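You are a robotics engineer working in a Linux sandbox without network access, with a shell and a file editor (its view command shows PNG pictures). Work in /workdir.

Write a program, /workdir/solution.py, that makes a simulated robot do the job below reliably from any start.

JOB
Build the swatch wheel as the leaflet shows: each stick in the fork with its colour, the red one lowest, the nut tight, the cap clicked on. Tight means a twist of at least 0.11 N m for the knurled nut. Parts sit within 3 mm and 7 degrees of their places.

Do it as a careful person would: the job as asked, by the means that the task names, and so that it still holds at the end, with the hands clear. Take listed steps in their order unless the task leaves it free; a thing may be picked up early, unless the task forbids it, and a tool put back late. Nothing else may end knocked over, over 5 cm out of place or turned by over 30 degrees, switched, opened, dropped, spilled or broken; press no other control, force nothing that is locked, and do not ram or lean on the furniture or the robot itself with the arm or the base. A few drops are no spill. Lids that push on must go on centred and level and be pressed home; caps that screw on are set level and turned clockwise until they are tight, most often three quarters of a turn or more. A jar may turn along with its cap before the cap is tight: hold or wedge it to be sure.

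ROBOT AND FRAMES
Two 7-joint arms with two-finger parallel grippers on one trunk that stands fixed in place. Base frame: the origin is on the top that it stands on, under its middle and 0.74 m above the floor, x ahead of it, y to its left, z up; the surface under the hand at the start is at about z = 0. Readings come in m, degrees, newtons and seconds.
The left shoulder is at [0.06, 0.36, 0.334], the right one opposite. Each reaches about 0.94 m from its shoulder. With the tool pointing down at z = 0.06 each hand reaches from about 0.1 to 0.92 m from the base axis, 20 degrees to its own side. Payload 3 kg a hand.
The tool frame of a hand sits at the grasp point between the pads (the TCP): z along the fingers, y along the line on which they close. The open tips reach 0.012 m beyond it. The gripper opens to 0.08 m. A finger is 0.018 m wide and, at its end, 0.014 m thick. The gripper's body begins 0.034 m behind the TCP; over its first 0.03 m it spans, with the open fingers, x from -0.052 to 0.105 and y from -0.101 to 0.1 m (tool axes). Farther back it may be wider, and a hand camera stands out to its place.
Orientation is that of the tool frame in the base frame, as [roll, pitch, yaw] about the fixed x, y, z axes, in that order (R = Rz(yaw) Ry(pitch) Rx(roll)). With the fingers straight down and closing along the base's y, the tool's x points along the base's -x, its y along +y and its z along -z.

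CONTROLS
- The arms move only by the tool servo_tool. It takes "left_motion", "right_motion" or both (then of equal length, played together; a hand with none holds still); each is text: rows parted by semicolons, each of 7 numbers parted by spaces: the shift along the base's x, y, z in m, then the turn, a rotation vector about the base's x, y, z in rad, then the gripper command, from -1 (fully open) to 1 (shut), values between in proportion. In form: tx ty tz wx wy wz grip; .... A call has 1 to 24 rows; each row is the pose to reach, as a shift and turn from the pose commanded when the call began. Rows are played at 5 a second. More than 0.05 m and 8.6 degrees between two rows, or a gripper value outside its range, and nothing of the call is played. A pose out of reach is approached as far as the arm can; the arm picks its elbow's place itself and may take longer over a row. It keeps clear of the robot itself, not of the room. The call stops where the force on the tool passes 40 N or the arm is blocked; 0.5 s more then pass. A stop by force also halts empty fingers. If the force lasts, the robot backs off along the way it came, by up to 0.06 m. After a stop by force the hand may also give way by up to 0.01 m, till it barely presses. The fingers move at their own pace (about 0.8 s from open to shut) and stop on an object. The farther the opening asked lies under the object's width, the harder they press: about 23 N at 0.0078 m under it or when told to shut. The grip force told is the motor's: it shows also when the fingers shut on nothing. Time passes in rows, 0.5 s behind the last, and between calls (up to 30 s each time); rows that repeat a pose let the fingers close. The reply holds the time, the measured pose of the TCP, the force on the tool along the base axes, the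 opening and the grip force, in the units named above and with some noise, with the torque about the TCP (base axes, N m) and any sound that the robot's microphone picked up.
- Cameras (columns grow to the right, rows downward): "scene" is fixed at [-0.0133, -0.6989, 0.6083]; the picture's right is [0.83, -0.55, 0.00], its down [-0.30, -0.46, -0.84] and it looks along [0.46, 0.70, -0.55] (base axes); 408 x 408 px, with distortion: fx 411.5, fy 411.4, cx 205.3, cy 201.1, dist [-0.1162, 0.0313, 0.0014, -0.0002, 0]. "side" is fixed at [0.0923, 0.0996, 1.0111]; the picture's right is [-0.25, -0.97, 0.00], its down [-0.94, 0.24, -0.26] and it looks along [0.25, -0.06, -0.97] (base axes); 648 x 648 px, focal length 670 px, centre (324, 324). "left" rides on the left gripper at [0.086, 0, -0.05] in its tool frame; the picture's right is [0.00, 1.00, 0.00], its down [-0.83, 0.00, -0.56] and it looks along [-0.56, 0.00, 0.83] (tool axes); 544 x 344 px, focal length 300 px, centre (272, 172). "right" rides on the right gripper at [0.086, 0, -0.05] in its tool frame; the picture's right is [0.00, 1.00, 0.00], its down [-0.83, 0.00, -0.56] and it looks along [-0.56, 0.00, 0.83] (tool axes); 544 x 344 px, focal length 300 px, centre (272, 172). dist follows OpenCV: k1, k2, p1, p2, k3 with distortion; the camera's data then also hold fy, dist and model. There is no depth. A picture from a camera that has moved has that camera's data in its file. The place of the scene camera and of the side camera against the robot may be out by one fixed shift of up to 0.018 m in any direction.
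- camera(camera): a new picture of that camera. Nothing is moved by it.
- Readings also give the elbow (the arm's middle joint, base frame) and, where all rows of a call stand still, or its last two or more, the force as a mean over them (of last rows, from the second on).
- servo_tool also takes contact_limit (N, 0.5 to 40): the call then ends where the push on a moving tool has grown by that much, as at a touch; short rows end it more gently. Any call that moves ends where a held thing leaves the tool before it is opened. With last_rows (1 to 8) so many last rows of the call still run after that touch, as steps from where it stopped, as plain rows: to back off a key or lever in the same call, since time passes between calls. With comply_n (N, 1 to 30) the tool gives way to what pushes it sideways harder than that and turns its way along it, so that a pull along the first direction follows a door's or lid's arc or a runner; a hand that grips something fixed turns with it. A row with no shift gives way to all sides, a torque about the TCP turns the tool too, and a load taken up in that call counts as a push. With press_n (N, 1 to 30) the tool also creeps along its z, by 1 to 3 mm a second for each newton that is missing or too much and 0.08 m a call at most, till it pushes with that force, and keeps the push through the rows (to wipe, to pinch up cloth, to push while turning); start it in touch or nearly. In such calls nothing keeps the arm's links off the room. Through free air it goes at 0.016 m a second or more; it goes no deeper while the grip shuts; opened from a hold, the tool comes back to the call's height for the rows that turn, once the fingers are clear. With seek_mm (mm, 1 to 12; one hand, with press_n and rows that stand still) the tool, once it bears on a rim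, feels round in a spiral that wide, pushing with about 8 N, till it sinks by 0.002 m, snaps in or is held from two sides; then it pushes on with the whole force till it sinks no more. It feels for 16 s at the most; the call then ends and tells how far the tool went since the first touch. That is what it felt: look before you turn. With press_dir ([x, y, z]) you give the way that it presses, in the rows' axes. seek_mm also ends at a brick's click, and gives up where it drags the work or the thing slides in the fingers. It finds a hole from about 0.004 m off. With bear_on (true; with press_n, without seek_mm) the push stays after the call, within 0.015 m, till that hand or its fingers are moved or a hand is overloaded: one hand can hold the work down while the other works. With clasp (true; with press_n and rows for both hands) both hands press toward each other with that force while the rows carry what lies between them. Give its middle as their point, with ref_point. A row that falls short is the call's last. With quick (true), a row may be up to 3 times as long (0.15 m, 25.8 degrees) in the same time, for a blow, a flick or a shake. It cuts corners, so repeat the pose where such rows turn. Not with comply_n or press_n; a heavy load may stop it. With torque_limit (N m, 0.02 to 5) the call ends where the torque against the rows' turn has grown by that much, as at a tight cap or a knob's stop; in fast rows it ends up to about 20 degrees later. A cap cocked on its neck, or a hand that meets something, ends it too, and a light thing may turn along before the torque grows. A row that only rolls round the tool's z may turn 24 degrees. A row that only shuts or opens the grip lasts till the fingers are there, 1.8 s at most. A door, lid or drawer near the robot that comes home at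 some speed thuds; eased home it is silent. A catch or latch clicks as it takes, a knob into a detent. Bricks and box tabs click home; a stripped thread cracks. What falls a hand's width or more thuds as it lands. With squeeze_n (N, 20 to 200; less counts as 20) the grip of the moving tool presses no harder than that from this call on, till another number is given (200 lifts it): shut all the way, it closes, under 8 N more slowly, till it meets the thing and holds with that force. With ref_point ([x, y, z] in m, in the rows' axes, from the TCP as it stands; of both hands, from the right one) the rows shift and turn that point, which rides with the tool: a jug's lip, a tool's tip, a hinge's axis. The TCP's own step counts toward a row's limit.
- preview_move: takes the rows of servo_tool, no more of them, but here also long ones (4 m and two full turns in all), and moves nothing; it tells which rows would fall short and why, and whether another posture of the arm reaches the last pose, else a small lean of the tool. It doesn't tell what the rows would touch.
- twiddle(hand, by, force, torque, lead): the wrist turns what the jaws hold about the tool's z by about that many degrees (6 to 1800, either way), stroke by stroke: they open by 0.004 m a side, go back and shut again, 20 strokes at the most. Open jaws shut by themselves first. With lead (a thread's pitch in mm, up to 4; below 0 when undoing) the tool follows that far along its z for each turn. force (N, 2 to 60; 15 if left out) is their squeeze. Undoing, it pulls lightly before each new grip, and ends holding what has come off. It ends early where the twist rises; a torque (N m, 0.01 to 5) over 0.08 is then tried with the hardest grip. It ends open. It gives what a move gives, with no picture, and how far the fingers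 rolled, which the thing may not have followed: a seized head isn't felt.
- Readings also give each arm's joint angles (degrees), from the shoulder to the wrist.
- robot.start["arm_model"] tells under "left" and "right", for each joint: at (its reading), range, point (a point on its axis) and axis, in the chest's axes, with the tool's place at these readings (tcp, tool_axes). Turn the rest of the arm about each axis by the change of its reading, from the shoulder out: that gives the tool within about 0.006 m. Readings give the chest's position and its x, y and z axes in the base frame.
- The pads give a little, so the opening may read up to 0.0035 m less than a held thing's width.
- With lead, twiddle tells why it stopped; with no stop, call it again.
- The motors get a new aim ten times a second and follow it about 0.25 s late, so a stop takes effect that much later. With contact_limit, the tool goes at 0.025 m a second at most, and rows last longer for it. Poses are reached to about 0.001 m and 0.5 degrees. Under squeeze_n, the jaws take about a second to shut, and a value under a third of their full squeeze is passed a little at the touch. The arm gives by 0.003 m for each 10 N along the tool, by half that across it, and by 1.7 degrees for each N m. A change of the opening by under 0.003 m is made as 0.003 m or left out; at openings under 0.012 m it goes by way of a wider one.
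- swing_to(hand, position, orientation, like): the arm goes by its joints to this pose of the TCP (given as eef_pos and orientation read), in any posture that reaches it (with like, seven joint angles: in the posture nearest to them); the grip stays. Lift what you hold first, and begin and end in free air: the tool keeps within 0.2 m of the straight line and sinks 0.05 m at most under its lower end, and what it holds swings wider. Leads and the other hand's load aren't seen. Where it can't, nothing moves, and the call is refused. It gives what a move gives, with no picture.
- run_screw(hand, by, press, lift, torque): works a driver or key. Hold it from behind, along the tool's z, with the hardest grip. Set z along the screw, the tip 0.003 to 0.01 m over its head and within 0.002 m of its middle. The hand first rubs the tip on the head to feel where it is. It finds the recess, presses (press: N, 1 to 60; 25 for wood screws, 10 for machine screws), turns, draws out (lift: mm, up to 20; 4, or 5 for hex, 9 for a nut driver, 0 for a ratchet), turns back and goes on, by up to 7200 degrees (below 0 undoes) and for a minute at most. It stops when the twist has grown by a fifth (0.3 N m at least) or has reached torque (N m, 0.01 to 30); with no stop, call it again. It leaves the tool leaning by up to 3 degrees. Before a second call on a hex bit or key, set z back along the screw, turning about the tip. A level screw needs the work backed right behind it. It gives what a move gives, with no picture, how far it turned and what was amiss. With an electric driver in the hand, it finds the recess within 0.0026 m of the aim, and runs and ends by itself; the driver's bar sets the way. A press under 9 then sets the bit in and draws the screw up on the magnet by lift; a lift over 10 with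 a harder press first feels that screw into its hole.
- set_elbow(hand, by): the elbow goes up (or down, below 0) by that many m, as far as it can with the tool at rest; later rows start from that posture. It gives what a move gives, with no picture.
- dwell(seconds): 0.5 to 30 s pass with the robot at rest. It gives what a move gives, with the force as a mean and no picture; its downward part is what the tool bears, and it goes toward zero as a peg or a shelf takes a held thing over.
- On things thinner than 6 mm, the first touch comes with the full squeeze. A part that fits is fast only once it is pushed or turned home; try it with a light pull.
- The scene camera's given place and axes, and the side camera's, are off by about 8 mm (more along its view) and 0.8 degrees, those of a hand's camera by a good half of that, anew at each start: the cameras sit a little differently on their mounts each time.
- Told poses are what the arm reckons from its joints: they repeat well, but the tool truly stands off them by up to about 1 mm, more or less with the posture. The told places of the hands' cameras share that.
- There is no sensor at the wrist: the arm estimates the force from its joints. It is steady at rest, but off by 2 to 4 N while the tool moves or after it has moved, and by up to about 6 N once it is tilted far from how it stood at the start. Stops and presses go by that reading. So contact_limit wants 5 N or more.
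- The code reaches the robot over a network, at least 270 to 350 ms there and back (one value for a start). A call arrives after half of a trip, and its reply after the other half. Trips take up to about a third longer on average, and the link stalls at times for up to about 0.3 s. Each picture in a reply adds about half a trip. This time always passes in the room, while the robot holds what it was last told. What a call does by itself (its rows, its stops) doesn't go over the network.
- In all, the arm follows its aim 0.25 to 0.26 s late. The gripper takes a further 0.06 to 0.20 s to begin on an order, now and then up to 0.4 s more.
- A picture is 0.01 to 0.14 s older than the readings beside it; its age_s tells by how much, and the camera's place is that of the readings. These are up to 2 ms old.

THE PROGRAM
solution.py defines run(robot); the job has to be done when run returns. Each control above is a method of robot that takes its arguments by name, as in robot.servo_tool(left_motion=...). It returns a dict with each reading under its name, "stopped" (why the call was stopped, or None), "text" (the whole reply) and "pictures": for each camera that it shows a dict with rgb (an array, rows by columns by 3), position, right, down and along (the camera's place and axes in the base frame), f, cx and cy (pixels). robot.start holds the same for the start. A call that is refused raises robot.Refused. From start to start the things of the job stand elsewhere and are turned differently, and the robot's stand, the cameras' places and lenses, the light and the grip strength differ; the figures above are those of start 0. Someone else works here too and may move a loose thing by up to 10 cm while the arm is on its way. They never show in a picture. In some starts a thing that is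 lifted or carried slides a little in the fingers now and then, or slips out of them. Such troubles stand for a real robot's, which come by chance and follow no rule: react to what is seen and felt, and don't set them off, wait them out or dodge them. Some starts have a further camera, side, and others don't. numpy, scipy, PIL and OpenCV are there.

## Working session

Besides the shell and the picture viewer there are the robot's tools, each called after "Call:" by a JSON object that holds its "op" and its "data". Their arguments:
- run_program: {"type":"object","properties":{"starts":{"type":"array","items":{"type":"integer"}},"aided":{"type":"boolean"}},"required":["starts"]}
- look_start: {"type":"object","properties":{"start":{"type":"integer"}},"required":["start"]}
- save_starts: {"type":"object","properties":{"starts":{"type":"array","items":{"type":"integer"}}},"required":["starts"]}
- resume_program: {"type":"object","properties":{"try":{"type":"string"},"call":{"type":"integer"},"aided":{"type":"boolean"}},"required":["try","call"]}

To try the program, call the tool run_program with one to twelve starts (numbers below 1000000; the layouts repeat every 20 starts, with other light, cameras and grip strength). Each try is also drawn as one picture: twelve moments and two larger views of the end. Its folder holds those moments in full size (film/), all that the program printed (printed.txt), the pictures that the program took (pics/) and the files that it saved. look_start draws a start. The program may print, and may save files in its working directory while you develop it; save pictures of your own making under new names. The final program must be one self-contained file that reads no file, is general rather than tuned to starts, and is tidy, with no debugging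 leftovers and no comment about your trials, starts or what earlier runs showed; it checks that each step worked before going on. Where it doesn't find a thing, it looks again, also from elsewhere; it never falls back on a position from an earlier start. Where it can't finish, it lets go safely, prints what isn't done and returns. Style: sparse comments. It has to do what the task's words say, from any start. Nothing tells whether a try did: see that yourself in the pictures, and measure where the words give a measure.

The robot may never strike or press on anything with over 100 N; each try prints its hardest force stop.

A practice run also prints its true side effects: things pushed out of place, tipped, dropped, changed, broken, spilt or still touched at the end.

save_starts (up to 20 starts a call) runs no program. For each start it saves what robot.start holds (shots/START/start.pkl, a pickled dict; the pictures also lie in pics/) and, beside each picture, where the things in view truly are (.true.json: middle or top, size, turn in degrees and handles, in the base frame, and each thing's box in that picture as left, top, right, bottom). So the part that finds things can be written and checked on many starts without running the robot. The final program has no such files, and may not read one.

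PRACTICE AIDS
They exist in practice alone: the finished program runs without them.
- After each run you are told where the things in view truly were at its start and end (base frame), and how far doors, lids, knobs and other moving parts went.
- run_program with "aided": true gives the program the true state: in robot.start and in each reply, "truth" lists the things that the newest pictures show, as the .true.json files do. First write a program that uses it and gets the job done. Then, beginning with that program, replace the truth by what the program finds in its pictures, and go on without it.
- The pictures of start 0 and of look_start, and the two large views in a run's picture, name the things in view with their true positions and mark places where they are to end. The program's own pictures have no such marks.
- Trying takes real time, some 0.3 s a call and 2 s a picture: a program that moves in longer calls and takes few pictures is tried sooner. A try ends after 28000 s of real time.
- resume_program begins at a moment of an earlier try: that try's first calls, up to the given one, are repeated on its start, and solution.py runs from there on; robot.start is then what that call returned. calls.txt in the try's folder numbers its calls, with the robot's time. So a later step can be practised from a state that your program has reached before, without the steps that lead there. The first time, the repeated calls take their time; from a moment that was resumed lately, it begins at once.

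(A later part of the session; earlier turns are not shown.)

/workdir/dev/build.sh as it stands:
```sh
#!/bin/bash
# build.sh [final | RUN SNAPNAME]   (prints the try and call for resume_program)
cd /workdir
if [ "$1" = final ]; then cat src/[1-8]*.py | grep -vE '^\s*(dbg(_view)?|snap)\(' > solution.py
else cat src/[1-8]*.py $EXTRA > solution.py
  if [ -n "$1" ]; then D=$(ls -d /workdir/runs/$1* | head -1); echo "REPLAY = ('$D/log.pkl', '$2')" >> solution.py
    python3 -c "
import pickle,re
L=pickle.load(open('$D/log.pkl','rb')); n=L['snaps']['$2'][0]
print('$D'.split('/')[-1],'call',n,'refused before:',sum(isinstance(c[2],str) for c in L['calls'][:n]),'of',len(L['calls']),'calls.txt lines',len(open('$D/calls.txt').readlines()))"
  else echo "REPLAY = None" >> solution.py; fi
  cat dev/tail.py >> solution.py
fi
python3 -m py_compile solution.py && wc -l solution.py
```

View /workdir/view/a.png

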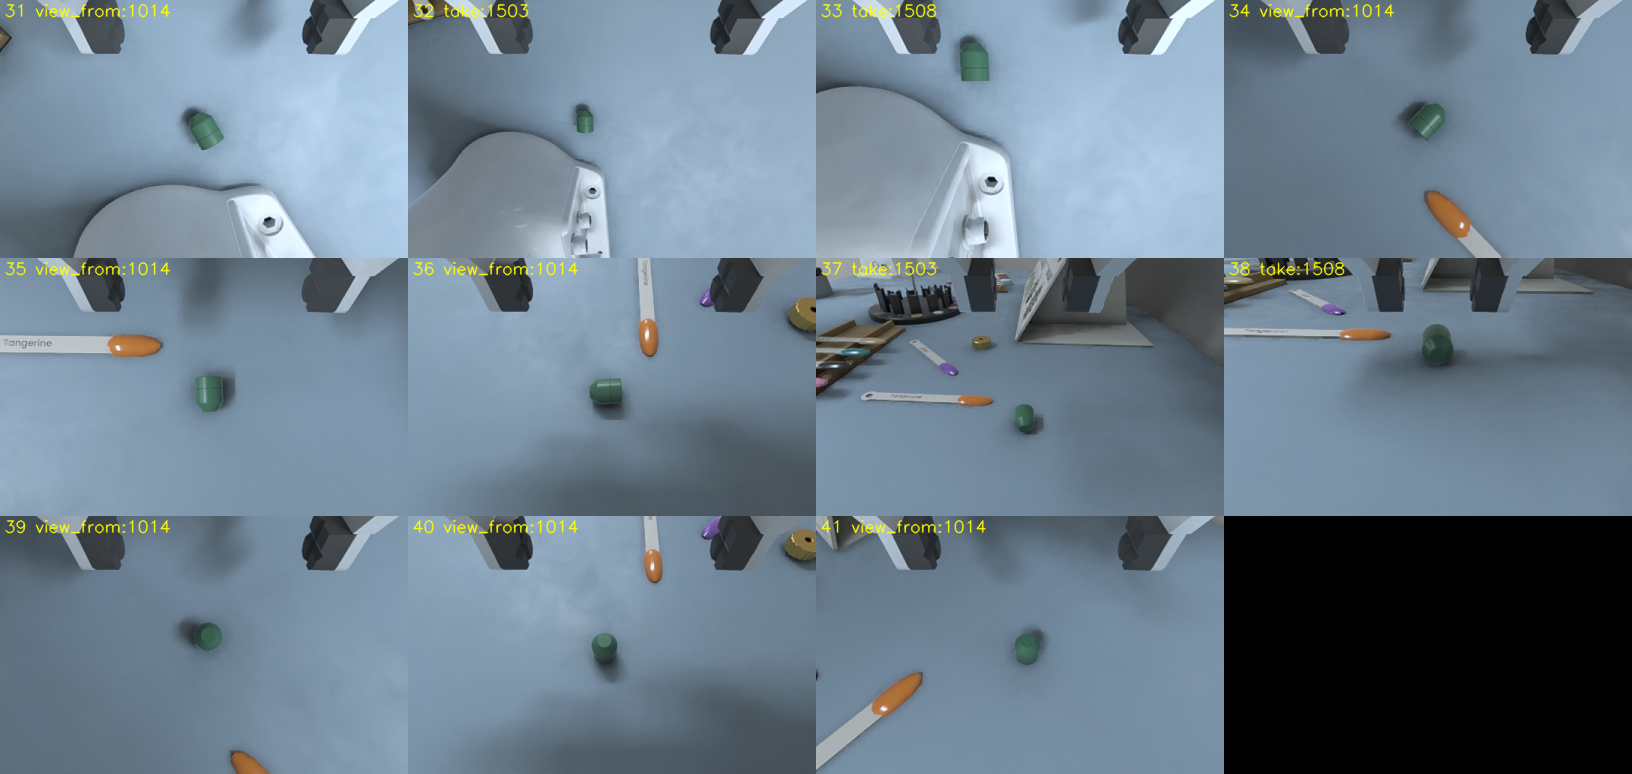

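```bash
cd /workdir/dev; ./build.sh
```

```text
1873 solution.py
```

Call:
{"op": "run_program", "data": {"starts": [112,113,114,116,117,118,119,120]}}

```text
start 112: the program ran to its end; ended at 1186 s after 608 calls; force stops 0; side effects: none; picture: runs/042_start112/film.png
truly, at the start (base frame, m): hub collar middle [0.211, 0.271, 0.006], turned -145.0 degrees; red display stick middle [0.458, 0.296, 0.018], turned -2.0 degrees; orange display stick middle [0.337, -0.181, 0.018], turned -17.0 degrees; yellow display stick middle [0.461, 0.392, 0.018], turned -2.0 degrees; green display stick middle [0.455, 0.232, 0.018], turned -2.0 degrees; teal display stick middle [0.318, -0.242, 0.018], turned -17.0 degrees; blue display stick middle [0.459, 0.328, 0.018], turned -2.0 degrees; purple display stick middle [0.347, -0.15, 0.018], turned -17.0 degrees; pink display stick middle [0.3, -0.303, 0.018], turned -17.0 degrees; white display stick middle [0.456, 0.264, 0.018], turned -2.0 degrees; beige display stick middle [0.328, -0.211, 0.018], turned -17.0 degrees; brown display stick middle [0.46, 0.36, 0.018], turned -2.0 degrees; grey display stick middle [0.454, 0.2, 0.018], turned -2.0 degrees; black display stick middle [0.309, -0.272, 0.018], turned -17.0 degrees; hub washer middle [0.508, 0.067, 0.004], turned -42.0 degrees; knurled nut middle [0.495, -0.012, 0.006], turned 36.0 degrees
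truly, at the end (base frame, m): hub collar middle [0.371, 0.0, 0.018], turned 113.0 degrees; red display stick middle [0.315, 0.0, 0.026], turned 180.0 degrees; orange display stick middle [0.321, 0.026, 0.028], turned 152.0 degrees; yellow display stick middle [0.339, 0.045, 0.03], turned 125.0 degrees; green display stick middle [0.363, 0.055, 0.032], turned 97.0 degrees; teal display stick middle [0.39, 0.052, 0.034], turned 69.0 degrees; blue display stick middle [0.412, 0.037, 0.037], turned 42.0 degrees; purple display stick middle [0.424, 0.013, 0.039], turned 14.0 degrees; pink display stick middle [0.425, -0.013, 0.041], turned -13.0 degrees; white display stick middle [0.412, -0.037, 0.043], turned -42.0 degrees; beige display stick middle [0.39, -0.053, 0.045], turned -69.0 degrees; brown display stick middle [0.363, -0.056, 0.047], turned -97.0 degrees; grey display stick middle [0.339, -0.046, 0.049], turned -125.0 degrees; black display stick middle [0.321, -0.026, 0.051], turned -152.0 degrees; hub washer middle [0.371, 0.0, 0.053], turned -41.0 degrees; knurled nut middle [0.37, 0.0, 0.065], turned 109.0 degrees
The swatch wheel is built.
calls 608 views 154 cpu 72

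start 113: the program ran to its end; ended at 1310 s after 631 calls; force stops 0; side effects: none; picture: runs/042_start113/film.png
truly, at the start (base frame, m): hub collar middle [0.2, -0.036, 0.006], turned -109.0 degrees; red display stick middle [0.285, 0.288, 0.018], turned -7.0 degrees; orange display stick middle [0.371, -0.111, 0.018], turned 5.0 degrees; yellow display stick middle [0.297, 0.384, 0.018], turned -7.0 degrees; green display stick middle [0.278, 0.225, 0.018], turned -7.0 degrees; teal display stick middle [0.376, -0.175, 0.018], turned 5.0 degrees; blue display stick middle [0.289, 0.32, 0.018], turned -7.0 degrees; purple display stick middle [0.368, -0.079, 0.018], turned 5.0 degrees; pink display stick middle [0.382, -0.238, 0.018], turned 5.0 degrees; white display stick middle [0.282, 0.256, 0.018], turned -7.0 degrees; beige display stick middle [0.373, -0.143, 0.018], turned 5.0 degrees; brown display stick middle [0.293, 0.352, 0.018], turned -7.0 degrees; grey display stick middle [0.274, 0.193, 0.018], turned -7.0 degrees; black display stick middle [0.379, -0.207, 0.018], turned 5.0 degrees; hub washer middle [0.157, 0.181, 0.004], turned 23.0 degrees; knurled nut middle [0.208, -0.147, 0.006], turned 174.0 degrees
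truly, at the end (base frame, m): hub collar middle [0.319, 0.049, 0.018], turned 69.0 degrees; red display stick middle [0.263, 0.048, 0.026], turned -179.0 degrees; orange display stick middle [0.27, 0.075, 0.028], turned 153.0 degrees; yellow display stick middle [0.287, 0.095, 0.03], turned 126.0 degrees; green display stick middle [0.312, 0.105, 0.032], turned 98.0 degrees; teal display stick middle [0.338, 0.102, 0.034], turned 70.0 degrees; blue display stick middle [0.361, 0.087, 0.037], turned 43.0 degrees; purple display stick middle [0.373, 0.064, 0.039], turned 15.0 degrees; pink display stick middle [0.374, 0.037, 0.041], turned -13.0 degrees; white display stick middle [0.362, 0.013, 0.043], turned -40.0 degrees; beige display stick middle [0.34, -0.002, 0.045], turned -68.0 degrees; brown display stick middle [0.314, -0.006, 0.047], turned -96.0 degrees; grey display stick middle [0.288, 0.003, 0.049], turned -124.0 degrees; black display stick middle [0.271, 0.023, 0.051], turned -151.0 degrees; hub washer middle [0.319, 0.05, 0.053], turned 160.0 degrees; knurled nut middle [0.319, 0.049, 0.065], turned 157.0 degrees
Setback: the collar is not where it was
The swatch wheel is built.
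calls 631 views 155 cpu 85

start 114: the program ran to its end; ended at 1213 s after 607 calls; force stops 0; side effects: none; picture: runs/042_start114/film.png
truly, at the start (base frame, m): hub collar middle [0.177, 0.19, 0.006], turned 117.0 degrees; red display stick middle [0.319, 0.455, 0.018], turned 35.0 degrees; orange display stick middle [0.413, -0.014, 0.018], turned -7.0 degrees; yellow display stick middle [0.265, 0.534, 0.018], turned 35.0 degrees; green display stick middle [0.355, 0.403, 0.018], turned 35.0 degrees; teal display stick middle [0.405, -0.078, 0.018], turned -7.0 degrees; blue display stick middle [0.301, 0.482, 0.018], turned 35.0 degrees; purple display stick middle [0.417, 0.017, 0.018], turned -7.0 degrees; pink display stick middle [0.398, -0.141, 0.018], turned -7.0 degrees; white display stick middle [0.337, 0.429, 0.018], turned 35.0 degrees; beige display stick middle [0.409, -0.046, 0.018], turned -7.0 degrees; brown display stick middle [0.283, 0.508, 0.018], turned 35.0 degrees; grey display stick middle [0.374, 0.376, 0.018], turned 35.0 degrees; black display stick middle [0.402, -0.11, 0.018], turned -7.0 degrees; hub washer middle [0.56, 0.516, 0.004], turned 162.0 degrees; knurled nut middle [0.156, -0.162, 0.006], turned -172.0 degrees
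truly, at the end (base frame, m): hub collar middle [0.368, 0.153, 0.018], turned 23.0 degrees; red display stick middle [0.313, 0.152, 0.026], turned -179.0 degrees; orange display stick middle [0.319, 0.178, 0.028], turned 152.0 degrees; yellow display stick middle [0.336, 0.198, 0.03], turned 125.0 degrees; green display stick middle [0.361, 0.208, 0.032], turned 97.0 degrees; teal display stick middle [0.388, 0.205, 0.034], turned 70.0 degrees; blue display stick middle [0.41, 0.19, 0.037], turned 42.0 degrees; purple display stick middle [0.423, 0.167, 0.039], turned 14.0 degrees; pink display stick middle [0.423, 0.14, 0.041], turned -13.0 degrees; white display stick middle [0.411, 0.117, 0.043], turned -41.0 degrees; beige display stick middle [0.388, 0.101, 0.045], turned -69.0 degrees; brown display stick middle [0.362, 0.097, 0.047], turned -96.0 degrees; grey display stick middle [0.337, 0.107, 0.049], turned -124.0 degrees; black display stick middle [0.32, 0.127, 0.051], turned -152.0 degrees; hub washer middle [0.369, 0.153, 0.053], turned 157.0 degrees; knurled nut middle [0.369, 0.153, 0.065], turned -48.0 degrees
The swatch wheel is built.
calls 607 views 153 cpu 100

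start 116: the program ran to its end; ended at 1277 s after 651 calls; force stops 0; side effects: none; picture: runs/042_start116/film.png
truly, at the start (base frame, m): hub collar middle [0.197, -0.184, 0.006], turned -78.0 degrees; red display stick middle [0.362, 0.09, 0.018], turned 8.0 degrees; orange display stick middle [0.327, -0.396, 0.018], turned -9.0 degrees; yellow display stick middle [0.348, 0.185, 0.018], turned 8.0 degrees; green display stick middle [0.371, 0.026, 0.018], turned 8.0 degrees; teal display stick middle [0.317, -0.459, 0.018], turned -9.0 degrees; blue display stick middle [0.357, 0.121, 0.018], turned 8.0 degrees; purple display stick middle [0.332, -0.365, 0.018], turned -9.0 degrees; pink display stick middle [0.307, -0.522, 0.018], turned -9.0 degrees; white display stick middle [0.366, 0.058, 0.018], turned 8.0 degrees; beige display stick middle [0.322, -0.428, 0.018], turned -9.0 degrees; brown display stick middle [0.353, 0.153, 0.018], turned 8.0 degrees; grey display stick middle [0.375, -0.005, 0.018], turned 8.0 degrees; black display stick middle [0.312, -0.491, 0.018], turned -9.0 degrees; hub washer middle [0.205, 0.009, 0.004], turned 102.0 degrees; knurled nut middle [0.184, -0.132, 0.006], turned 153.0 degrees
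truly, at the end (base frame, m): hub collar middle [0.37, -0.148, 0.018], turned -177.0 degrees; red display stick middle [0.314, -0.148, 0.026], turned -180.0 degrees; orange display stick middle [0.321, -0.123, 0.028], turned 152.0 degrees; yellow display stick middle [0.338, -0.103, 0.03], turned 125.0 degrees; green display stick middle [0.363, -0.093, 0.032], turned 97.0 degrees; teal display stick middle [0.39, -0.096, 0.034], turned 69.0 degrees; blue display stick middle [0.411, -0.112, 0.036], turned 42.0 degrees; purple display stick middle [0.424, -0.135, 0.039], turned 14.0 degrees; pink display stick middle [0.423, -0.161, 0.041], turned -14.0 degrees; white display stick middle [0.411, -0.184, 0.043], turned -41.0 degrees; beige display stick middle [0.389, -0.2, 0.045], turned -69.0 degrees; brown display stick middle [0.363, -0.204, 0.047], turned -97.0 degrees; grey display stick middle [0.338, -0.194, 0.049], turned -124.0 degrees; black display stick middle [0.32, -0.174, 0.051], turned -152.0 degrees; hub washer middle [0.37, -0.148, 0.053], turned 66.0 degrees; knurled nut middle [0.37, -0.148, 0.065], turned 137.0 degrees
Setback: the right arm cannot swing there: it found no way there; nothing moved
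The swatch wheel is built.
calls 651 views 158 cpu 85

start 117: the program ran to its end; ended at 1346 s after 698 calls; force stops 0; side effects: none; picture: runs/042_start117/film.png
truly, at the start (base frame, m): hub collar middle [0.488, 0.177, 0.006], turned 62.0 degrees; red display stick middle [0.339, 0.343, 0.018], turned -8.0 degrees; orange display stick middle [0.397, -0.174, 0.018], turned -1.0 degrees; yellow display stick middle [0.352, 0.438, 0.018], turned -8.0 degrees; green display stick middle [0.33, 0.28, 0.018], turned -8.0 degrees; teal display stick middle [0.396, -0.238, 0.018], turned -1.0 degrees; blue display stick middle [0.343, 0.375, 0.018], turned -8.0 degrees; purple display stick middle [0.397, -0.142, 0.018], turned -1.0 degrees; pink display stick middle [0.394, -0.302, 0.018], turned -1.0 degrees; white display stick middle [0.335, 0.311, 0.018], turned -8.0 degrees; beige display stick middle [0.396, -0.206, 0.018], turned -1.0 degrees; brown display stick middle [0.348, 0.406, 0.018], turned -8.0 degrees; grey display stick middle [0.326, 0.248, 0.018], turned -8.0 degrees; black display stick middle [0.395, -0.27, 0.018], turned -1.0 degrees; hub washer middle [0.231, 0.345, 0.004], turned 154.0 degrees; knurled nut middle [0.084, -0.189, 0.006], turned 47.0 degrees
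truly, at the end (base frame, m): hub collar middle [0.369, 0.051, 0.018], turned 74.0 degrees; red display stick middle [0.314, 0.05, 0.026], turned -180.0 degrees; orange display stick middle [0.32, 0.076, 0.028], turned 153.0 degrees; yellow display stick middle [0.338, 0.096, 0.03], turned 125.0 degrees; green display stick middle [0.363, 0.105, 0.032], turned 97.0 degrees; teal display stick middle [0.389, 0.103, 0.034], turned 69.0 degrees; blue display stick middle [0.411, 0.087, 0.037], turned 42.0 degrees; purple display stick middle [0.423, 0.063, 0.039], turned 14.0 degrees; pink display stick middle [0.424, 0.038, 0.041], turned -14.0 degrees; white display stick middle [0.411, 0.014, 0.043], turned -41.0 degrees; beige display stick middle [0.389, -0.001, 0.045], turned -69.0 degrees; brown display stick middle [0.363, -0.004, 0.047], turned -97.0 degrees; grey display stick middle [0.338, 0.005, 0.049], turned -124.0 degrees; black display stick middle [0.32, 0.025, 0.051], turned -152.0 degrees; hub washer middle [0.369, 0.051, 0.053], turned -14.0 degrees; knurled nut middle [0.369, 0.051, 0.065], turned -2.0 degrees
The swatch wheel is built.
calls 698 views 171 cpu 102

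start 118: the program ran to its end; ended at 1285 s after 642 calls; force stops 0; side effects: none; picture: runs/042_start118/film.png
truly, at the start (base frame, m): hub collar middle [0.334, 0.051, 0.006], turned 36.0 degrees; red display stick middle [0.45, 0.091, 0.018], turned -12.0 degrees; orange display stick middle [0.427, -0.366, 0.018], turned 15.0 degrees; yellow display stick middle [0.469, 0.185, 0.018], turned -12.0 degrees; green display stick middle [0.436, 0.028, 0.018], turned -12.0 degrees; teal display stick middle [0.443, -0.428, 0.018], turned 15.0 degrees; blue display stick middle [0.456, 0.122, 0.018], turned -12.0 degrees; purple display stick middle [0.419, -0.335, 0.018], turned 15.0 degrees; pink display stick middle [0.46, -0.49, 0.018], turned 15.0 degrees; white display stick middle [0.443, 0.059, 0.018], turned -12.0 degrees; beige display stick middle [0.435, -0.397, 0.018], turned 15.0 degrees; brown display stick middle [0.463, 0.153, 0.018], turned -12.0 degrees; grey display stick middle [0.43, -0.003, 0.018], turned -12.0 degrees; black display stick middle [0.452, -0.459, 0.018], turned 15.0 degrees; hub washer middle [0.269, 0.292, 0.004], turned 16.0 degrees; knurled nut middle [0.295, -0.029, 0.006], turned -11.0 degrees
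truly, at the end (base frame, m): hub collar middle [0.37, -0.15, 0.018], turned 34.0 degrees; red display stick middle [0.314, -0.15, 0.026], turned -180.0 degrees; orange display stick middle [0.32, -0.124, 0.028], turned 153.0 degrees; yellow display stick middle [0.338, -0.104, 0.03], turned 125.0 degrees; green display stick middle [0.363, -0.095, 0.032], turned 97.0 degrees; teal display stick middle [0.389, -0.098, 0.034], turned 69.0 degrees; blue display stick middle [0.411, -0.113, 0.037], turned 41.0 degrees; purple display stick middle [0.423, -0.137, 0.039], turned 14.0 degrees; pink display stick middle [0.424, -0.162, 0.041], turned -14.0 degrees; white display stick middle [0.411, -0.186, 0.043], turned -42.0 degrees; beige display stick middle [0.389, -0.201, 0.045], turned -69.0 degrees; brown display stick middle [0.363, -0.204, 0.047], turned -97.0 degrees; grey display stick middle [0.338, -0.195, 0.049], turned -125.0 degrees; black display stick middle [0.32, -0.175, 0.051], turned -152.0 degrees; hub washer middle [0.37, -0.149, 0.053], turned -90.0 degrees; knurled nut middle [0.37, -0.15, 0.065], turned 24.0 degrees
Setback: the washer is not where it was
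The swatch wheel is built.
calls 642 views 157 cpu 81

start 119: the program ran to its end; ended at 1367 s after 629 calls; force stops 0; side effects: none; picture: runs/042_start119/film.png
truly, at the start (base frame, m): hub collar middle [0.118, 0.043, 0.006], turned 114.0 degrees; red display stick middle [0.361, 0.175, 0.018], turned 12.0 degrees; orange display stick middle [0.323, -0.308, 0.018], turned 37.0 degrees; yellow display stick middle [0.341, 0.269, 0.018], turned 12.0 degrees; green display stick middle [0.375, 0.113, 0.018], turned 12.0 degrees; teal display stick middle [0.362, -0.359, 0.018], turned 37.0 degrees; blue display stick middle [0.354, 0.207, 0.018], turned 12.0 degrees; purple display stick middle [0.304, -0.282, 0.018], turned 37.0 degrees; pink display stick middle [0.4, -0.41, 0.018], turned 37.0 degrees; white display stick middle [0.368, 0.144, 0.018], turned 12.0 degrees; beige display stick middle [0.342, -0.333, 0.018], turned 37.0 degrees; brown display stick middle [0.347, 0.238, 0.018], turned 12.0 degrees; grey display stick middle [0.382, 0.082, 0.018], turned 12.0 degrees; black display stick middle [0.381, -0.384, 0.018], turned 37.0 degrees; hub washer middle [0.237, 0.084, 0.004], turned -163.0 degrees; knurled nut middle [0.035, -0.198, 0.006], turned -37.0 degrees
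truly, at the end (base frame, m): hub collar middle [0.27, -0.1, 0.018], turned 105.0 degrees; red display stick middle [0.214, -0.1, 0.026], turned 180.0 degrees; orange display stick middle [0.221, -0.074, 0.028], turned 152.0 degrees; yellow display stick middle [0.238, -0.054, 0.03], turned 125.0 degrees; green display stick middle [0.263, -0.045, 0.032], turned 97.0 degrees; teal display stick middle [0.29, -0.048, 0.034], turned 69.0 degrees; blue display stick middle [0.311, -0.063, 0.037], turned 42.0 degrees; purple display stick middle [0.323, -0.086, 0.039], turned 14.0 degrees; pink display stick middle [0.323, -0.113, 0.041], turned -14.0 degrees; white display stick middle [0.311, -0.137, 0.043], turned -42.0 degrees; beige display stick middle [0.289, -0.151, 0.045], turned -69.0 degrees; brown display stick middle [0.263, -0.155, 0.047], turned -97.0 degrees; grey display stick middle [0.239, -0.146, 0.049], turned -124.0 degrees; black display stick middle [0.221, -0.126, 0.051], turned -152.0 degrees; hub washer middle [0.269, -0.099, 0.053], turned -69.0 degrees; knurled nut middle [0.27, -0.1, 0.065], turned -117.0 degrees
Setback: the collar is not where it was
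Setback: the nut is not where it was
The swatch wheel is built.
calls 629 views 155 cpu 137

start 120: the program ran to its end; ended at 1252 s after 619 calls; force stops 0; side effects: none; picture: runs/042_start120/film.png
truly, at the start (base frame, m): hub collar middle [0.474, 0.249, 0.006], turned -8.0 degrees; red display stick middle [0.335, 0.25, 0.018], turned 21.0 degrees; orange display stick middle [0.39, -0.196, 0.018], turned -2.0 degrees; yellow display stick middle [0.301, 0.34, 0.018], turned 21.0 degrees; green display stick middle [0.357, 0.19, 0.018], turned 21.0 degrees; teal display stick middle [0.388, -0.26, 0.018], turned -2.0 degrees; blue display stick middle [0.324, 0.28, 0.018], turned 21.0 degrees; purple display stick middle [0.392, -0.164, 0.018], turned -2.0 degrees; pink display stick middle [0.385, -0.324, 0.018], turned -2.0 degrees; white display stick middle [0.346, 0.22, 0.018], turned 21.0 degrees; beige display stick middle [0.389, -0.228, 0.018], turned -2.0 degrees; brown display stick middle [0.312, 0.31, 0.018], turned 21.0 degrees; grey display stick middle [0.368, 0.16, 0.018], turned 21.0 degrees; black display stick middle [0.386, -0.292, 0.018], turned -2.0 degrees; hub washer middle [0.139, 0.234, 0.004], turned 62.0 degrees; knurled nut middle [0.35, -0.38, 0.006], turned -147.0 degrees
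truly, at the end (base frame, m): hub collar middle [0.319, 0.0, 0.018], turned -10.0 degrees; red display stick middle [0.264, 0.0, 0.026], turned -180.0 degrees; orange display stick middle [0.27, 0.025, 0.028], turned 152.0 degrees; yellow display stick middle [0.288, 0.046, 0.03], turned 125.0 degrees; green display stick middle [0.313, 0.055, 0.032], turned 97.0 degrees; teal display stick middle [0.338, 0.052, 0.034], turned 69.0 degrees; blue display stick middle [0.361, 0.036, 0.036], turned 42.0 degrees; purple display stick middle [0.373, 0.013, 0.039], turned 14.0 degrees; pink display stick middle [0.373, -0.014, 0.041], turned -14.0 degrees; white display stick middle [0.361, -0.037, 0.043], turned -41.0 degrees; beige display stick middle [0.339, -0.053, 0.045], turned -69.0 degrees; brown display stick middle [0.313, -0.056, 0.047], turned -97.0 degrees; grey display stick middle [0.288, -0.046, 0.049], turned -124.0 degrees; black display stick middle [0.271, -0.026, 0.051], turned -152.0 degrees; hub washer middle [0.32, 0.0, 0.053], turned -172.0 degrees; knurled nut middle [0.319, 0.0, 0.065], turned 177.0 degrees
The swatch wheel is built.
calls 619 views 153 cpu 99
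```

```bash
cd /workdir; ls; ls runs | tail -5; cat /tmp/o42.txt | tail -30; cp -r src dev/src_v5; wc -l src/* solution.py
```

```text
__pycache__
dev
pics
runs
shots
solution.py
src
start0
view
042_start116
042_start117
042_start118
042_start119
042_start120
r50@27(8.2) Grasp(cost=np.float64(4.800000000000001), pose=array([[ 0.  ,  1.  ,  0.  ,  0.03],
       [ 0.64, -0.  ,  0.77, -0.  ],
       [ 0.77,  0.  , -0.64,  0.02],
       [ 0.  ,  0.  ,  0.  ,  1.  ]]), lean=50, width=np.float64(0.020000000000000004), opening=0.08, shallow=False)
230 240 max time 147 sweeps 25
104 collar [ 79. 261.] 293 stand 101 things 183 leaf 371 [] 2
107 collar [ 91. 493.] 1 stand 137 things 253 leaf 465 [] 7
111 cap [ 90. 458.] 31 stand 102 things 352 leaf 462 [] 4
110 nut [105. 454.] 253 stand 104 things 234 leaf 469 [] 3
108 nut [110. 461.] 317 stand 113 things 193 leaf 332 [] 3
108 nut [ 87. 480.] 209 stand 123 things 219 leaf 357 [] 3
107 cap [  96. -265.] 259 stand 102 things 50 leaf 296 [] 3
110 cap [ 74. 499.] 212 stand 139 things 274 leaf 501 [] 3
110 nut [ 69. 479.] 321 stand 119 things 273 leaf 503 [] 3
107 cap [107. 461.] 36 stand 112 things 229 leaf 444 [] 3
   108 src/1_head.py
   177 src/2_view.py
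   350 src/3_things.py
   356 src/4_arm.py
   317 src/5_look.py
   173 src/6_plan.py
   316 src/7_job.py
  1873 solution.py
  3670 total
```

```bash
cd /workdir; python3 dev/summ.py 042 | cut -c1-220 | head -120
```

```text
## 042_start112
594 cap retry 2
608 >> The swatch wheel is built.
twiddles 19 ['67.0', '50.0', '12.0', '1.0'] press ['74.0424', '74.0712', '24T', '72.8788']
## 042_start113
155 >> Setback: the collar is not where it was
159 search found collar [146.68 27.92 -0.01]
498 on pin washer 48.1307 0.9578
631 >> The swatch wheel is built.
twiddles 18 ['140.0', '125.0', '2.0', '1.0'] press ['73.522', '73.5452', '24T', '72.6776']
## 042_start114
168 on pin collar 10.5555 0.8273
462 held washer [0.06 0.05 0.05] [ 0. -0. -0.] 0.036 [ 1.15 0.17 -4.69] [ 0.01 -0.94 0. ] 0.8917 10.3472 SLID
494 nut stopped in row 5 (left hand): it sank and bears again, or is held from two sides; the commanded pose is now th
494 nut retry 2
607 >> The swatch wheel is built.
twiddles 18 ['140.0', '95.0', '11.0', '22.0'] press ['73.7903', '73.9426', '24T', '72.7218']
## 042_start116
446 refused it found no way there; nothing moved
448 refused it found no way there; nothing moved
450 refused it found no way there; nothing moved
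452 refused it found no way there; nothing moved
454 refused it found no way there; nothing moved
456 refused it found no way there; nothing moved
458 refused it found no way there; nothing moved
460 refused it found no way there; nothing moved
460 >> Setback: the right arm cannot swing there: it found no way there; nothing moved
476 search found black [ 454.3 -419.89 1. ]
651 >> The swatch wheel is built.
twiddles 18 ['140.0', '93.0', '11.0', '17.0'] press ['74.2088', '74.3155', '24T', '72.7795']
## 042_start117
525 grey seated [0. 0. 0.7] 0.1467 0.5739 0.5739
698 >> The swatch wheel is built.
twiddles 17 ['140.0', '140.0', '101.0', '22.0'] press ['73.8637', '73.9006', '24T', '72.9098']
## 042_start118
77 >> Setback: the washer is not where it was
83 search found washer [206.91 260.86 -0.07]
642 >> The swatch wheel is built.
twiddles 18 ['140.0', '114.0', '31.0', '2.0'] press ['74.3634', '74.3072', '24T', '72.8499']
## 042_start119
78 >> Setback: the collar is not where it was
82 search found collar [183.51 49.53 -0.02]
97 >> Setback: the nut is not where it was
100 search found nut [ 34.51 -198.68 -0.06]
129 refused it found no way there; nothing moved
130 refused it found no way there; nothing moved
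131 refused it found no way there; nothing moved
132 refused it found no way there; nothing moved
133 refused it found no way there; nothing moved
134 refused it found no way there; nothing moved
511 nut retry 2
629 >> The swatch wheel is built.
twiddles 19 ['50.0', '50.0', '21.0', '18.0'] press ['73.7148', '73.7595', '24T', '72.7361']
## 042_start120
330 held pink [1.18 0.12 0.26] [-0.02 0.01 -0.24] 0.946 [ 1.54 0.07 -0.35] [-0.01 -1.03 -0.07] 0.95 4.7958 SLID
499 nut stopped in row 5 (right hand): it sank and bears again, or is held from two sides; the commanded pose is now t
499 nut retry 2
605 cap stopped in row 5 (left hand): it sank and bears again, or is held from two sides; the commanded pose is now th
605 cap retry 2
619 >> The swatch wheel is built.
twiddles 18 ['140.0', '104.0', '12.0', '22.0'] press ['73.5864', '73.5477', '24T', '72.8381']
```

```bash
cd /workdir; cat src/1_head.py src/2_view.py
```

```text
"""Builds the swatch wheel: collar, thirteen sticks, washer, nut and cap."""
import itertools
from collections import Counter, namedtuple
from functools import partial

import cv2
import numpy as np
from scipy.optimize import least_squares, linear_sum_assignment
from scipy.spatial.transform import Rotation

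# Lengths are in m and angles in degrees. Poses are 4 x 4 matrices in the robot's base frame.
COLOURS = {
    'red': (.82, .20, .21), 'orange': (1.05, .58, .26), 'yellow': (1.01, .91, .27),
    'green': (.37, .77, .55), 'teal': (.19, .57, .61), 'blue': (.28, .46, .90),
    'purple': (.60, .39, .87), 'pink': (1.0, .61, .79), 'white': (1.0, 1.04, 1.06),
    'beige': (.89, .78, .61), 'brown': (.46, .32, .26), 'grey': (.46, .49, .54),
    'black': (.19, .19, .20)}
ORDER = list(COLOURS)
PARTS = ['collar'] + ORDER + ['washer', 'nut', 'cap']
TABLE_TINT = np.array([0.84, 1.02, 1.17])

PLATE_TOP, PLATE_R, DOT_CIRCLE, DOT_R = 0.0122, 0.0901, 0.078, 0.0088
PIN_TOP, FORK_R, FORK_STEP = 0.0793, 0.065, 360 / 13
STICK_T, STICK_W, RING_R, HOLE_R, TIP_END = 0.002, 0.0111, 0.007, 0.00315, 0.119
STICK_MIDDLE = (0.055, 0, 0)
TABLE_LEVEL, RACK_LEVEL, FIRST_LEVEL, RAILS = 0.001, 0.017, 0.025, (0.014, 0.075)
PROFILES = {  # (radius, z) from the bottom up
    'collar': [(0.009, 0.0005), (0.009, 0.012)], 'washer': [(0.013, 0.0004), (0.013, 0.008)],
    'nut': [(0.0125, 0.0038), (0.0125, 0.012)], 'cap': [(0.0077, 0.0002), (0.0077, 0.0147), (0.004, 0.02)]}
RADIUS = {kind: profile[0][0] for kind, profile in PROFILES.items()}
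HEIGHT = {kind: profile[-1][1] for kind, profile in PROFILES.items()}
HOME_LEVEL = {'collar': 0.012, 'washer': 0.0495, 'nut': 0.059, 'cap': 0.0723}
LET_GO_LEVEL = {'collar': 0.034, 'washer': 0.0505, 'nut': 0.0629, 'cap': 0.0723}
DOWN_LEVEL = {'collar': 0.015, 'washer': 0.056, 'nut': 0.0655, 'cap': 0.0757}  # any higher, it is stuck on the pin
PITCH, STROKE = 0.0008, 140
TIGHT = 0.17  # N m: what the job asks, and a margin for the arm's own error
LEAFLET_W, LEAFLET_DEPTH, LEAFLET_H = 0.43, 0.14, 0.28
FINGER_TIP = 0.012


def shift(x=0.0, y=0.0, z=0.0):
    T = np.eye(4)
    T[:3, 3] = x, y, z
    return T


def spin(vector):
    T = np.eye(4)
    T[:3, :3] = cv2.Rodrigues(np.asarray(vector, float))[0]
    return T


def turn(axis, degrees):
    return spin(np.eye(3)['xyz'.index(axis)] * np.radians(degrees))


def placed(point, yaw=0.0):
    return shift(*point) @ turn('z', yaw)


def pointing_down(lean=0.0):
    """Tool axes with the camera toward -x; a positive lean tips the hand toward +x."""
    return turn('y', 180 + lean)


def nudged(T, step):
    return T @ shift(*step[:3]) @ spin(step[3:6])


def rotvec(T):
    return Rotation.from_matrix(T[:3, :3]).as_rotvec()


def yaw_of(T):
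    return np.degrees(np.arctan2(T[1, 0], T[0, 0]))


def apply(T, points):
    return np.asarray(points, float) @ T[:3, :3].T + T[:3, 3]


def length(v):
    return np.linalg.norm(v, axis=-1)


def apart(A, B):
    return float(length(A[:2, 3] - B[:2, 3]))


def wrap(degrees):
    return (degrees + 180) % 360 - 180


def grid(*axes):
    return np.array(list(itertools.product(*axes)), float)


def title(name):
    return name + ' stick' if name in COLOURS else name


inv = np.linalg.inv


class Trouble(Exception):
    """A step did not work out; it may be tried again."""


class View:
    """A picture of a hand camera, with the tool's pose at that moment."""

    def __init__(self, picture, arm):
        self.arm, self.tool, self.width = arm, arm.pose.copy(), arm.width
        self.rgb = np.asarray(picture['rgb'], np.float32)
        self.focal = np.array([picture['f'], picture.get('fy') or picture['f']], float)
        self.centre = np.array([picture['cx'], picture['cy']], float) - 0.5
        self.dist = np.array(picture['dist'] if picture.get('dist') is not None else np.zeros(5), float)
        self.size = np.array(self.rgb.shape[1::-1])

    @property
    def camera(self):
        return self.tool @ self.arm.mount

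    @property
    def eye(self):
        return self.camera[:3, 3]

    def eye_in(self, T):
        return apply(inv(T), self.eye)

    def at_level(self, point, z):
        """The point of that level which shows in the same pixel."""
        return self.eye + (point - self.eye) * (self.eye[2] - z) / (self.eye[2] - point[2])

    def project(self, points):
        P = apply(inv(self.camera), points)
        xy = np.clip(P[..., :2] / np.maximum(P[..., 2:], 1e-3), -20, 20)
        if self.dist.any():
            k1, k2, p1, p2, k3 = self.dist
            r2 = np.minimum((xy ** 2).sum(-1, keepdims=True), 1.5)
            xy = xy * (1 + r2 * (k1 + r2 * (k2 + r2 * k3)) + 2 * (xy @ [[p2], [p1]])) + r2 * [p2, p1]
        return xy * self.focal + self.centre

    def image(self, blur=0.0):
        """The picture with the camera's colour cast taken out."""
        rgb = self.rgb * self.arm.gains
        return cv2.GaussianBlur(rgb, (0, 0), blur) if blur > 0.3 else rgb

    def open_area(self):
        """1 where the fingers are not in the way."""
        mask = np.ones(self.rgb.shape[:2], np.float32)
        w = self.width / 2
        for side in (-1, 1):
            corners = np.vstack([grid((-0.0105, 0.0105), (w - 0.0005, w + 0.016), [0.013]),
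                                 grid((-0.012, 0.012), (w - 0.0005, w + 0.034), [-0.035])])
            uv = self.project(apply(self.tool, corners * [1, side, 1]))
            hull = cv2.convexHull(uv.round().astype(np.int32))
            cv2.fillConvexPoly(mask, hull, 0)
            cv2.polylines(mask, [hull], True, 0, self.arm.finger_margin)
        mask[:3] = mask[-3:] = mask[:, :3] = mask[:, -3:] = 0
        return mask

    def colours(self, points, blur=0.0):
        """The colours at these points, and whether they are in sight."""
        uv = self.project(points)
        return sample(self.image(blur), uv), sample(self.open_area(), uv) > 0.5

    def plan(self, z, cell):
        """The picture laid out on the level z: its points, their colours and which are in sight."""
        axis = self.camera[:3, 2]
        height = self.eye[2] - z
        middle = self.eye[:2] + axis[:2] * height / max(-axis[2], 0.5)
        low = np.maximum(middle - 1.4 * height, (-0.15, -0.72))
        high = np.minimum(middle + 1.4 * height, (0.85, 0.82))
        x, y = np.meshgrid(np.arange(low[0], high[0], cell), np.arange(low[1], high[1], cell), indexing='ij')
        points = np.stack([x, y, np.full_like(x, z)], -1)
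        return (points,) + self.colours(points, 0.4 * cell * self.focal[0] / height)


def sample(image, uv):
    flat = uv.reshape(-1, 2).astype(np.float32)
    rows = np.zeros((len(flat) // 1024 + 1, 1024, 2), np.float32)
    rows.reshape(-1, 2)[:len(flat)] = flat
    values = cv2.remap(image, rows, None, cv2.INTER_LINEAR).reshape(-1, *image.shape[2:])
    return values[:len(flat)].reshape(uv.shape[:-1] + image.shape[2:])


# An outline is an array of rows: a point, the edge's direction (anticlockwise as seen), and a
# sign that is 1 where the inside is lighter, -1 where it is darker and 0 where either may be.
def circle(radius, z, sign=0, count=40, centre=(0, 0)):
    a = (np.arange(count) + 0.5) * 2 * np.pi / count
    c, s, zero = np.cos(a), np.sin(a), np.zeros(count)
    return np.c_[centre[0] + radius * c, centre[1] + radius * s, zero + z, -s, c, zero, zero + sign]


def rim(radius, low, high, eye, sign=0, count=40, bore=False):
    """The edge of a flat disc, or of a bore in it, as it shows against what lies behind."""
    rows = circle(radius, high, sign, count)
    facing = ((eye - rows[:, :3])[:, :2] * rows[:, :2]).sum(1) > 0
    rows[facing != bore, 2] = low
    return rows


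def silhouette(profile, eye, count=80):
    """The outline of a convex turned body, given by (radius, z) pairs."""
    P = np.vstack([circle(r, z, count=48)[:, :3] for r, z in profile])
    back = eye / length(eye)
    u = np.cross((0.3, 0.5, 0.01), back)
    flat = (P - eye) @ np.c_[u, np.cross(back, u)] / ((eye - P) @ back)[:, None]
    hull = cv2.convexHull((flat * 1e3).astype(np.float32), returnPoints=False)[:, 0]
    steps, spans = (np.roll(a[hull], -1, 0) - a[hull] for a in (P, flat))
    run = np.r_[0, np.cumsum(length(spans))]
    at = (np.arange(count) + 0.5) * run[-1] / count
    i = np.searchsorted(run, at) - 1
    part = ((at - run[i]) / (run[i + 1] - run[i]))[:, None]
    return np.c_[P[hull][i] + part * steps[i], steps[i] / length(steps[i])[:, None], np.zeros(count)]


def image_edges(view, T, outline):
    """Pixels and outward unit normals of an outline in the picture."""
    uv = view.project(apply(T, outline[:, :3]))
    along = view.project(apply(T, outline[:, :3] + 1e-4 * outline[:, 3:6])) - uv
    return uv, along[:, ::-1] * [-1, 1] / np.maximum(length(along), 1e-9)[:, None]


def contrast(step, sign):
    """A step of colour as one number. Without a sign, hue counts for more than shade."""
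    light = step.mean(-1)
    return np.where(sign == 0, np.hypot(0.6 * light, 1.4 * length(step - light[..., None])), sign * light)


def outline_scores(view, outline, poses, blur=0.8):
    """How well the picture shows the outline at each of these poses, from 0 to 1."""
    image, clear = view.image(blur), view.open_area()
    normal = image_edges(view, poses[len(poses) // 2], outline)[1] * (0.6 + blur)
    poses = np.asarray(poses)
    uv = view.project(np.einsum('nij,mj->nmi', poses[:, :3, :3], outline[:, :3]) + poses[:, None, :3, 3])
    step = np.log((sample(image, uv - normal) + 25) / (sample(image, uv + normal) + 25))
    return (np.tanh(contrast(step, outline[:, 6]) / 0.2) * sample(clear, uv)).mean(1)


def find_edges(view, T, outline, reach):
    """The rows of an outline that are in sight, their normals, the edge's place along these, and how clear it is."""
    uv, normal = image_edges(view, T, outline)
    seen = sample(view.open_area(), uv) > 0.5
    outline, uv, normal, image = outline[seen], uv[seen], normal[seen], view.image(0.6)
    steps = np.arange(-reach - 1, reach + 1.1, 0.5)
    spots = uv[:, None] + steps[:, None] * normal[:, None]
    beside = normal[:, None, ::-1] * [0.8, -0.8]
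    profile = sum(sample(image, spots + k * beside) for k in (-1, 0, 1)) / 3
    slope = contrast(profile[:, :-2] - profile[:, 2:], outline[:, 6:])
    left, mid, right = slope[:, :-2], slope[:, 1:-1], slope[:, 2:]
    peaks = np.where((mid >= left) & (mid > right), mid, 0)
    best = (peaks * np.exp(-(steps[2:-2] / reach) ** 2)).argmax(1)
    left, mid, right, peak = (a[np.arange(len(best)), best] for a in (left, mid, right, peaks))
    offset = steps[2:-2][best] + 0.25 * np.clip((right - left) / np.maximum(2 * mid - left - right, 1e-6), -1, 1)
    dimness = np.clip(120 / (profile.mean((1, 2)) + 20), 1, 1.6)
    return outline, normal, (uv * normal).sum(1) + offset, np.clip((peak * dimness - 1.5) / 6, 0, 1)


def fit_outline(views, outline_from, start, spread, reaches=(4, 3, 2, 1.5)):
    """Fits a pose to the pictures' edges, in ever narrower searches (pixels).

    outline_from takes the eye in the thing's frame. Gives the pose and the share of the outline in sight that was met.
    """
    def misses(x):
        T, glow = nudged(start, x * scale), x[6] * scale[6]
        return np.concatenate([(view.project(apply(T, outline[:, :3])) * normal).sum(1) + outline[:, 6] * glow - target
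                               for view, (outline, normal, target, _) in zip(views, edges)])

    scale, x = np.r_[spread[:3], np.radians(spread[3:]), 0.3], np.zeros(7)
    for reach in reaches:
        pose = nudged(start, x * scale)
        edges = [find_edges(view, pose, outline_from(view.eye_in(pose)), reach) for view in views]
        trust, tolerance = np.concatenate([e[3] for e in edges]), max(0.35, 0.2 * reach)
        if len(trust) < 8:
            return pose, 0.0
        for _ in range(4):
            miss = misses(x)
            J = np.array([misses(x + 1e-3 * e) - miss for e in np.eye(7)]).T / 1e-3
            weight = trust / (1 + (miss / tolerance) ** 2) / (2 * tolerance) ** 2
            x = x - np.linalg.solve(J.T @ (J * weight[:, None]) + np.eye(7), J.T @ (weight * miss) + x)
    return nudged(start, x * scale), float((trust * (abs(misses(x)) < 0.9)).mean())
```

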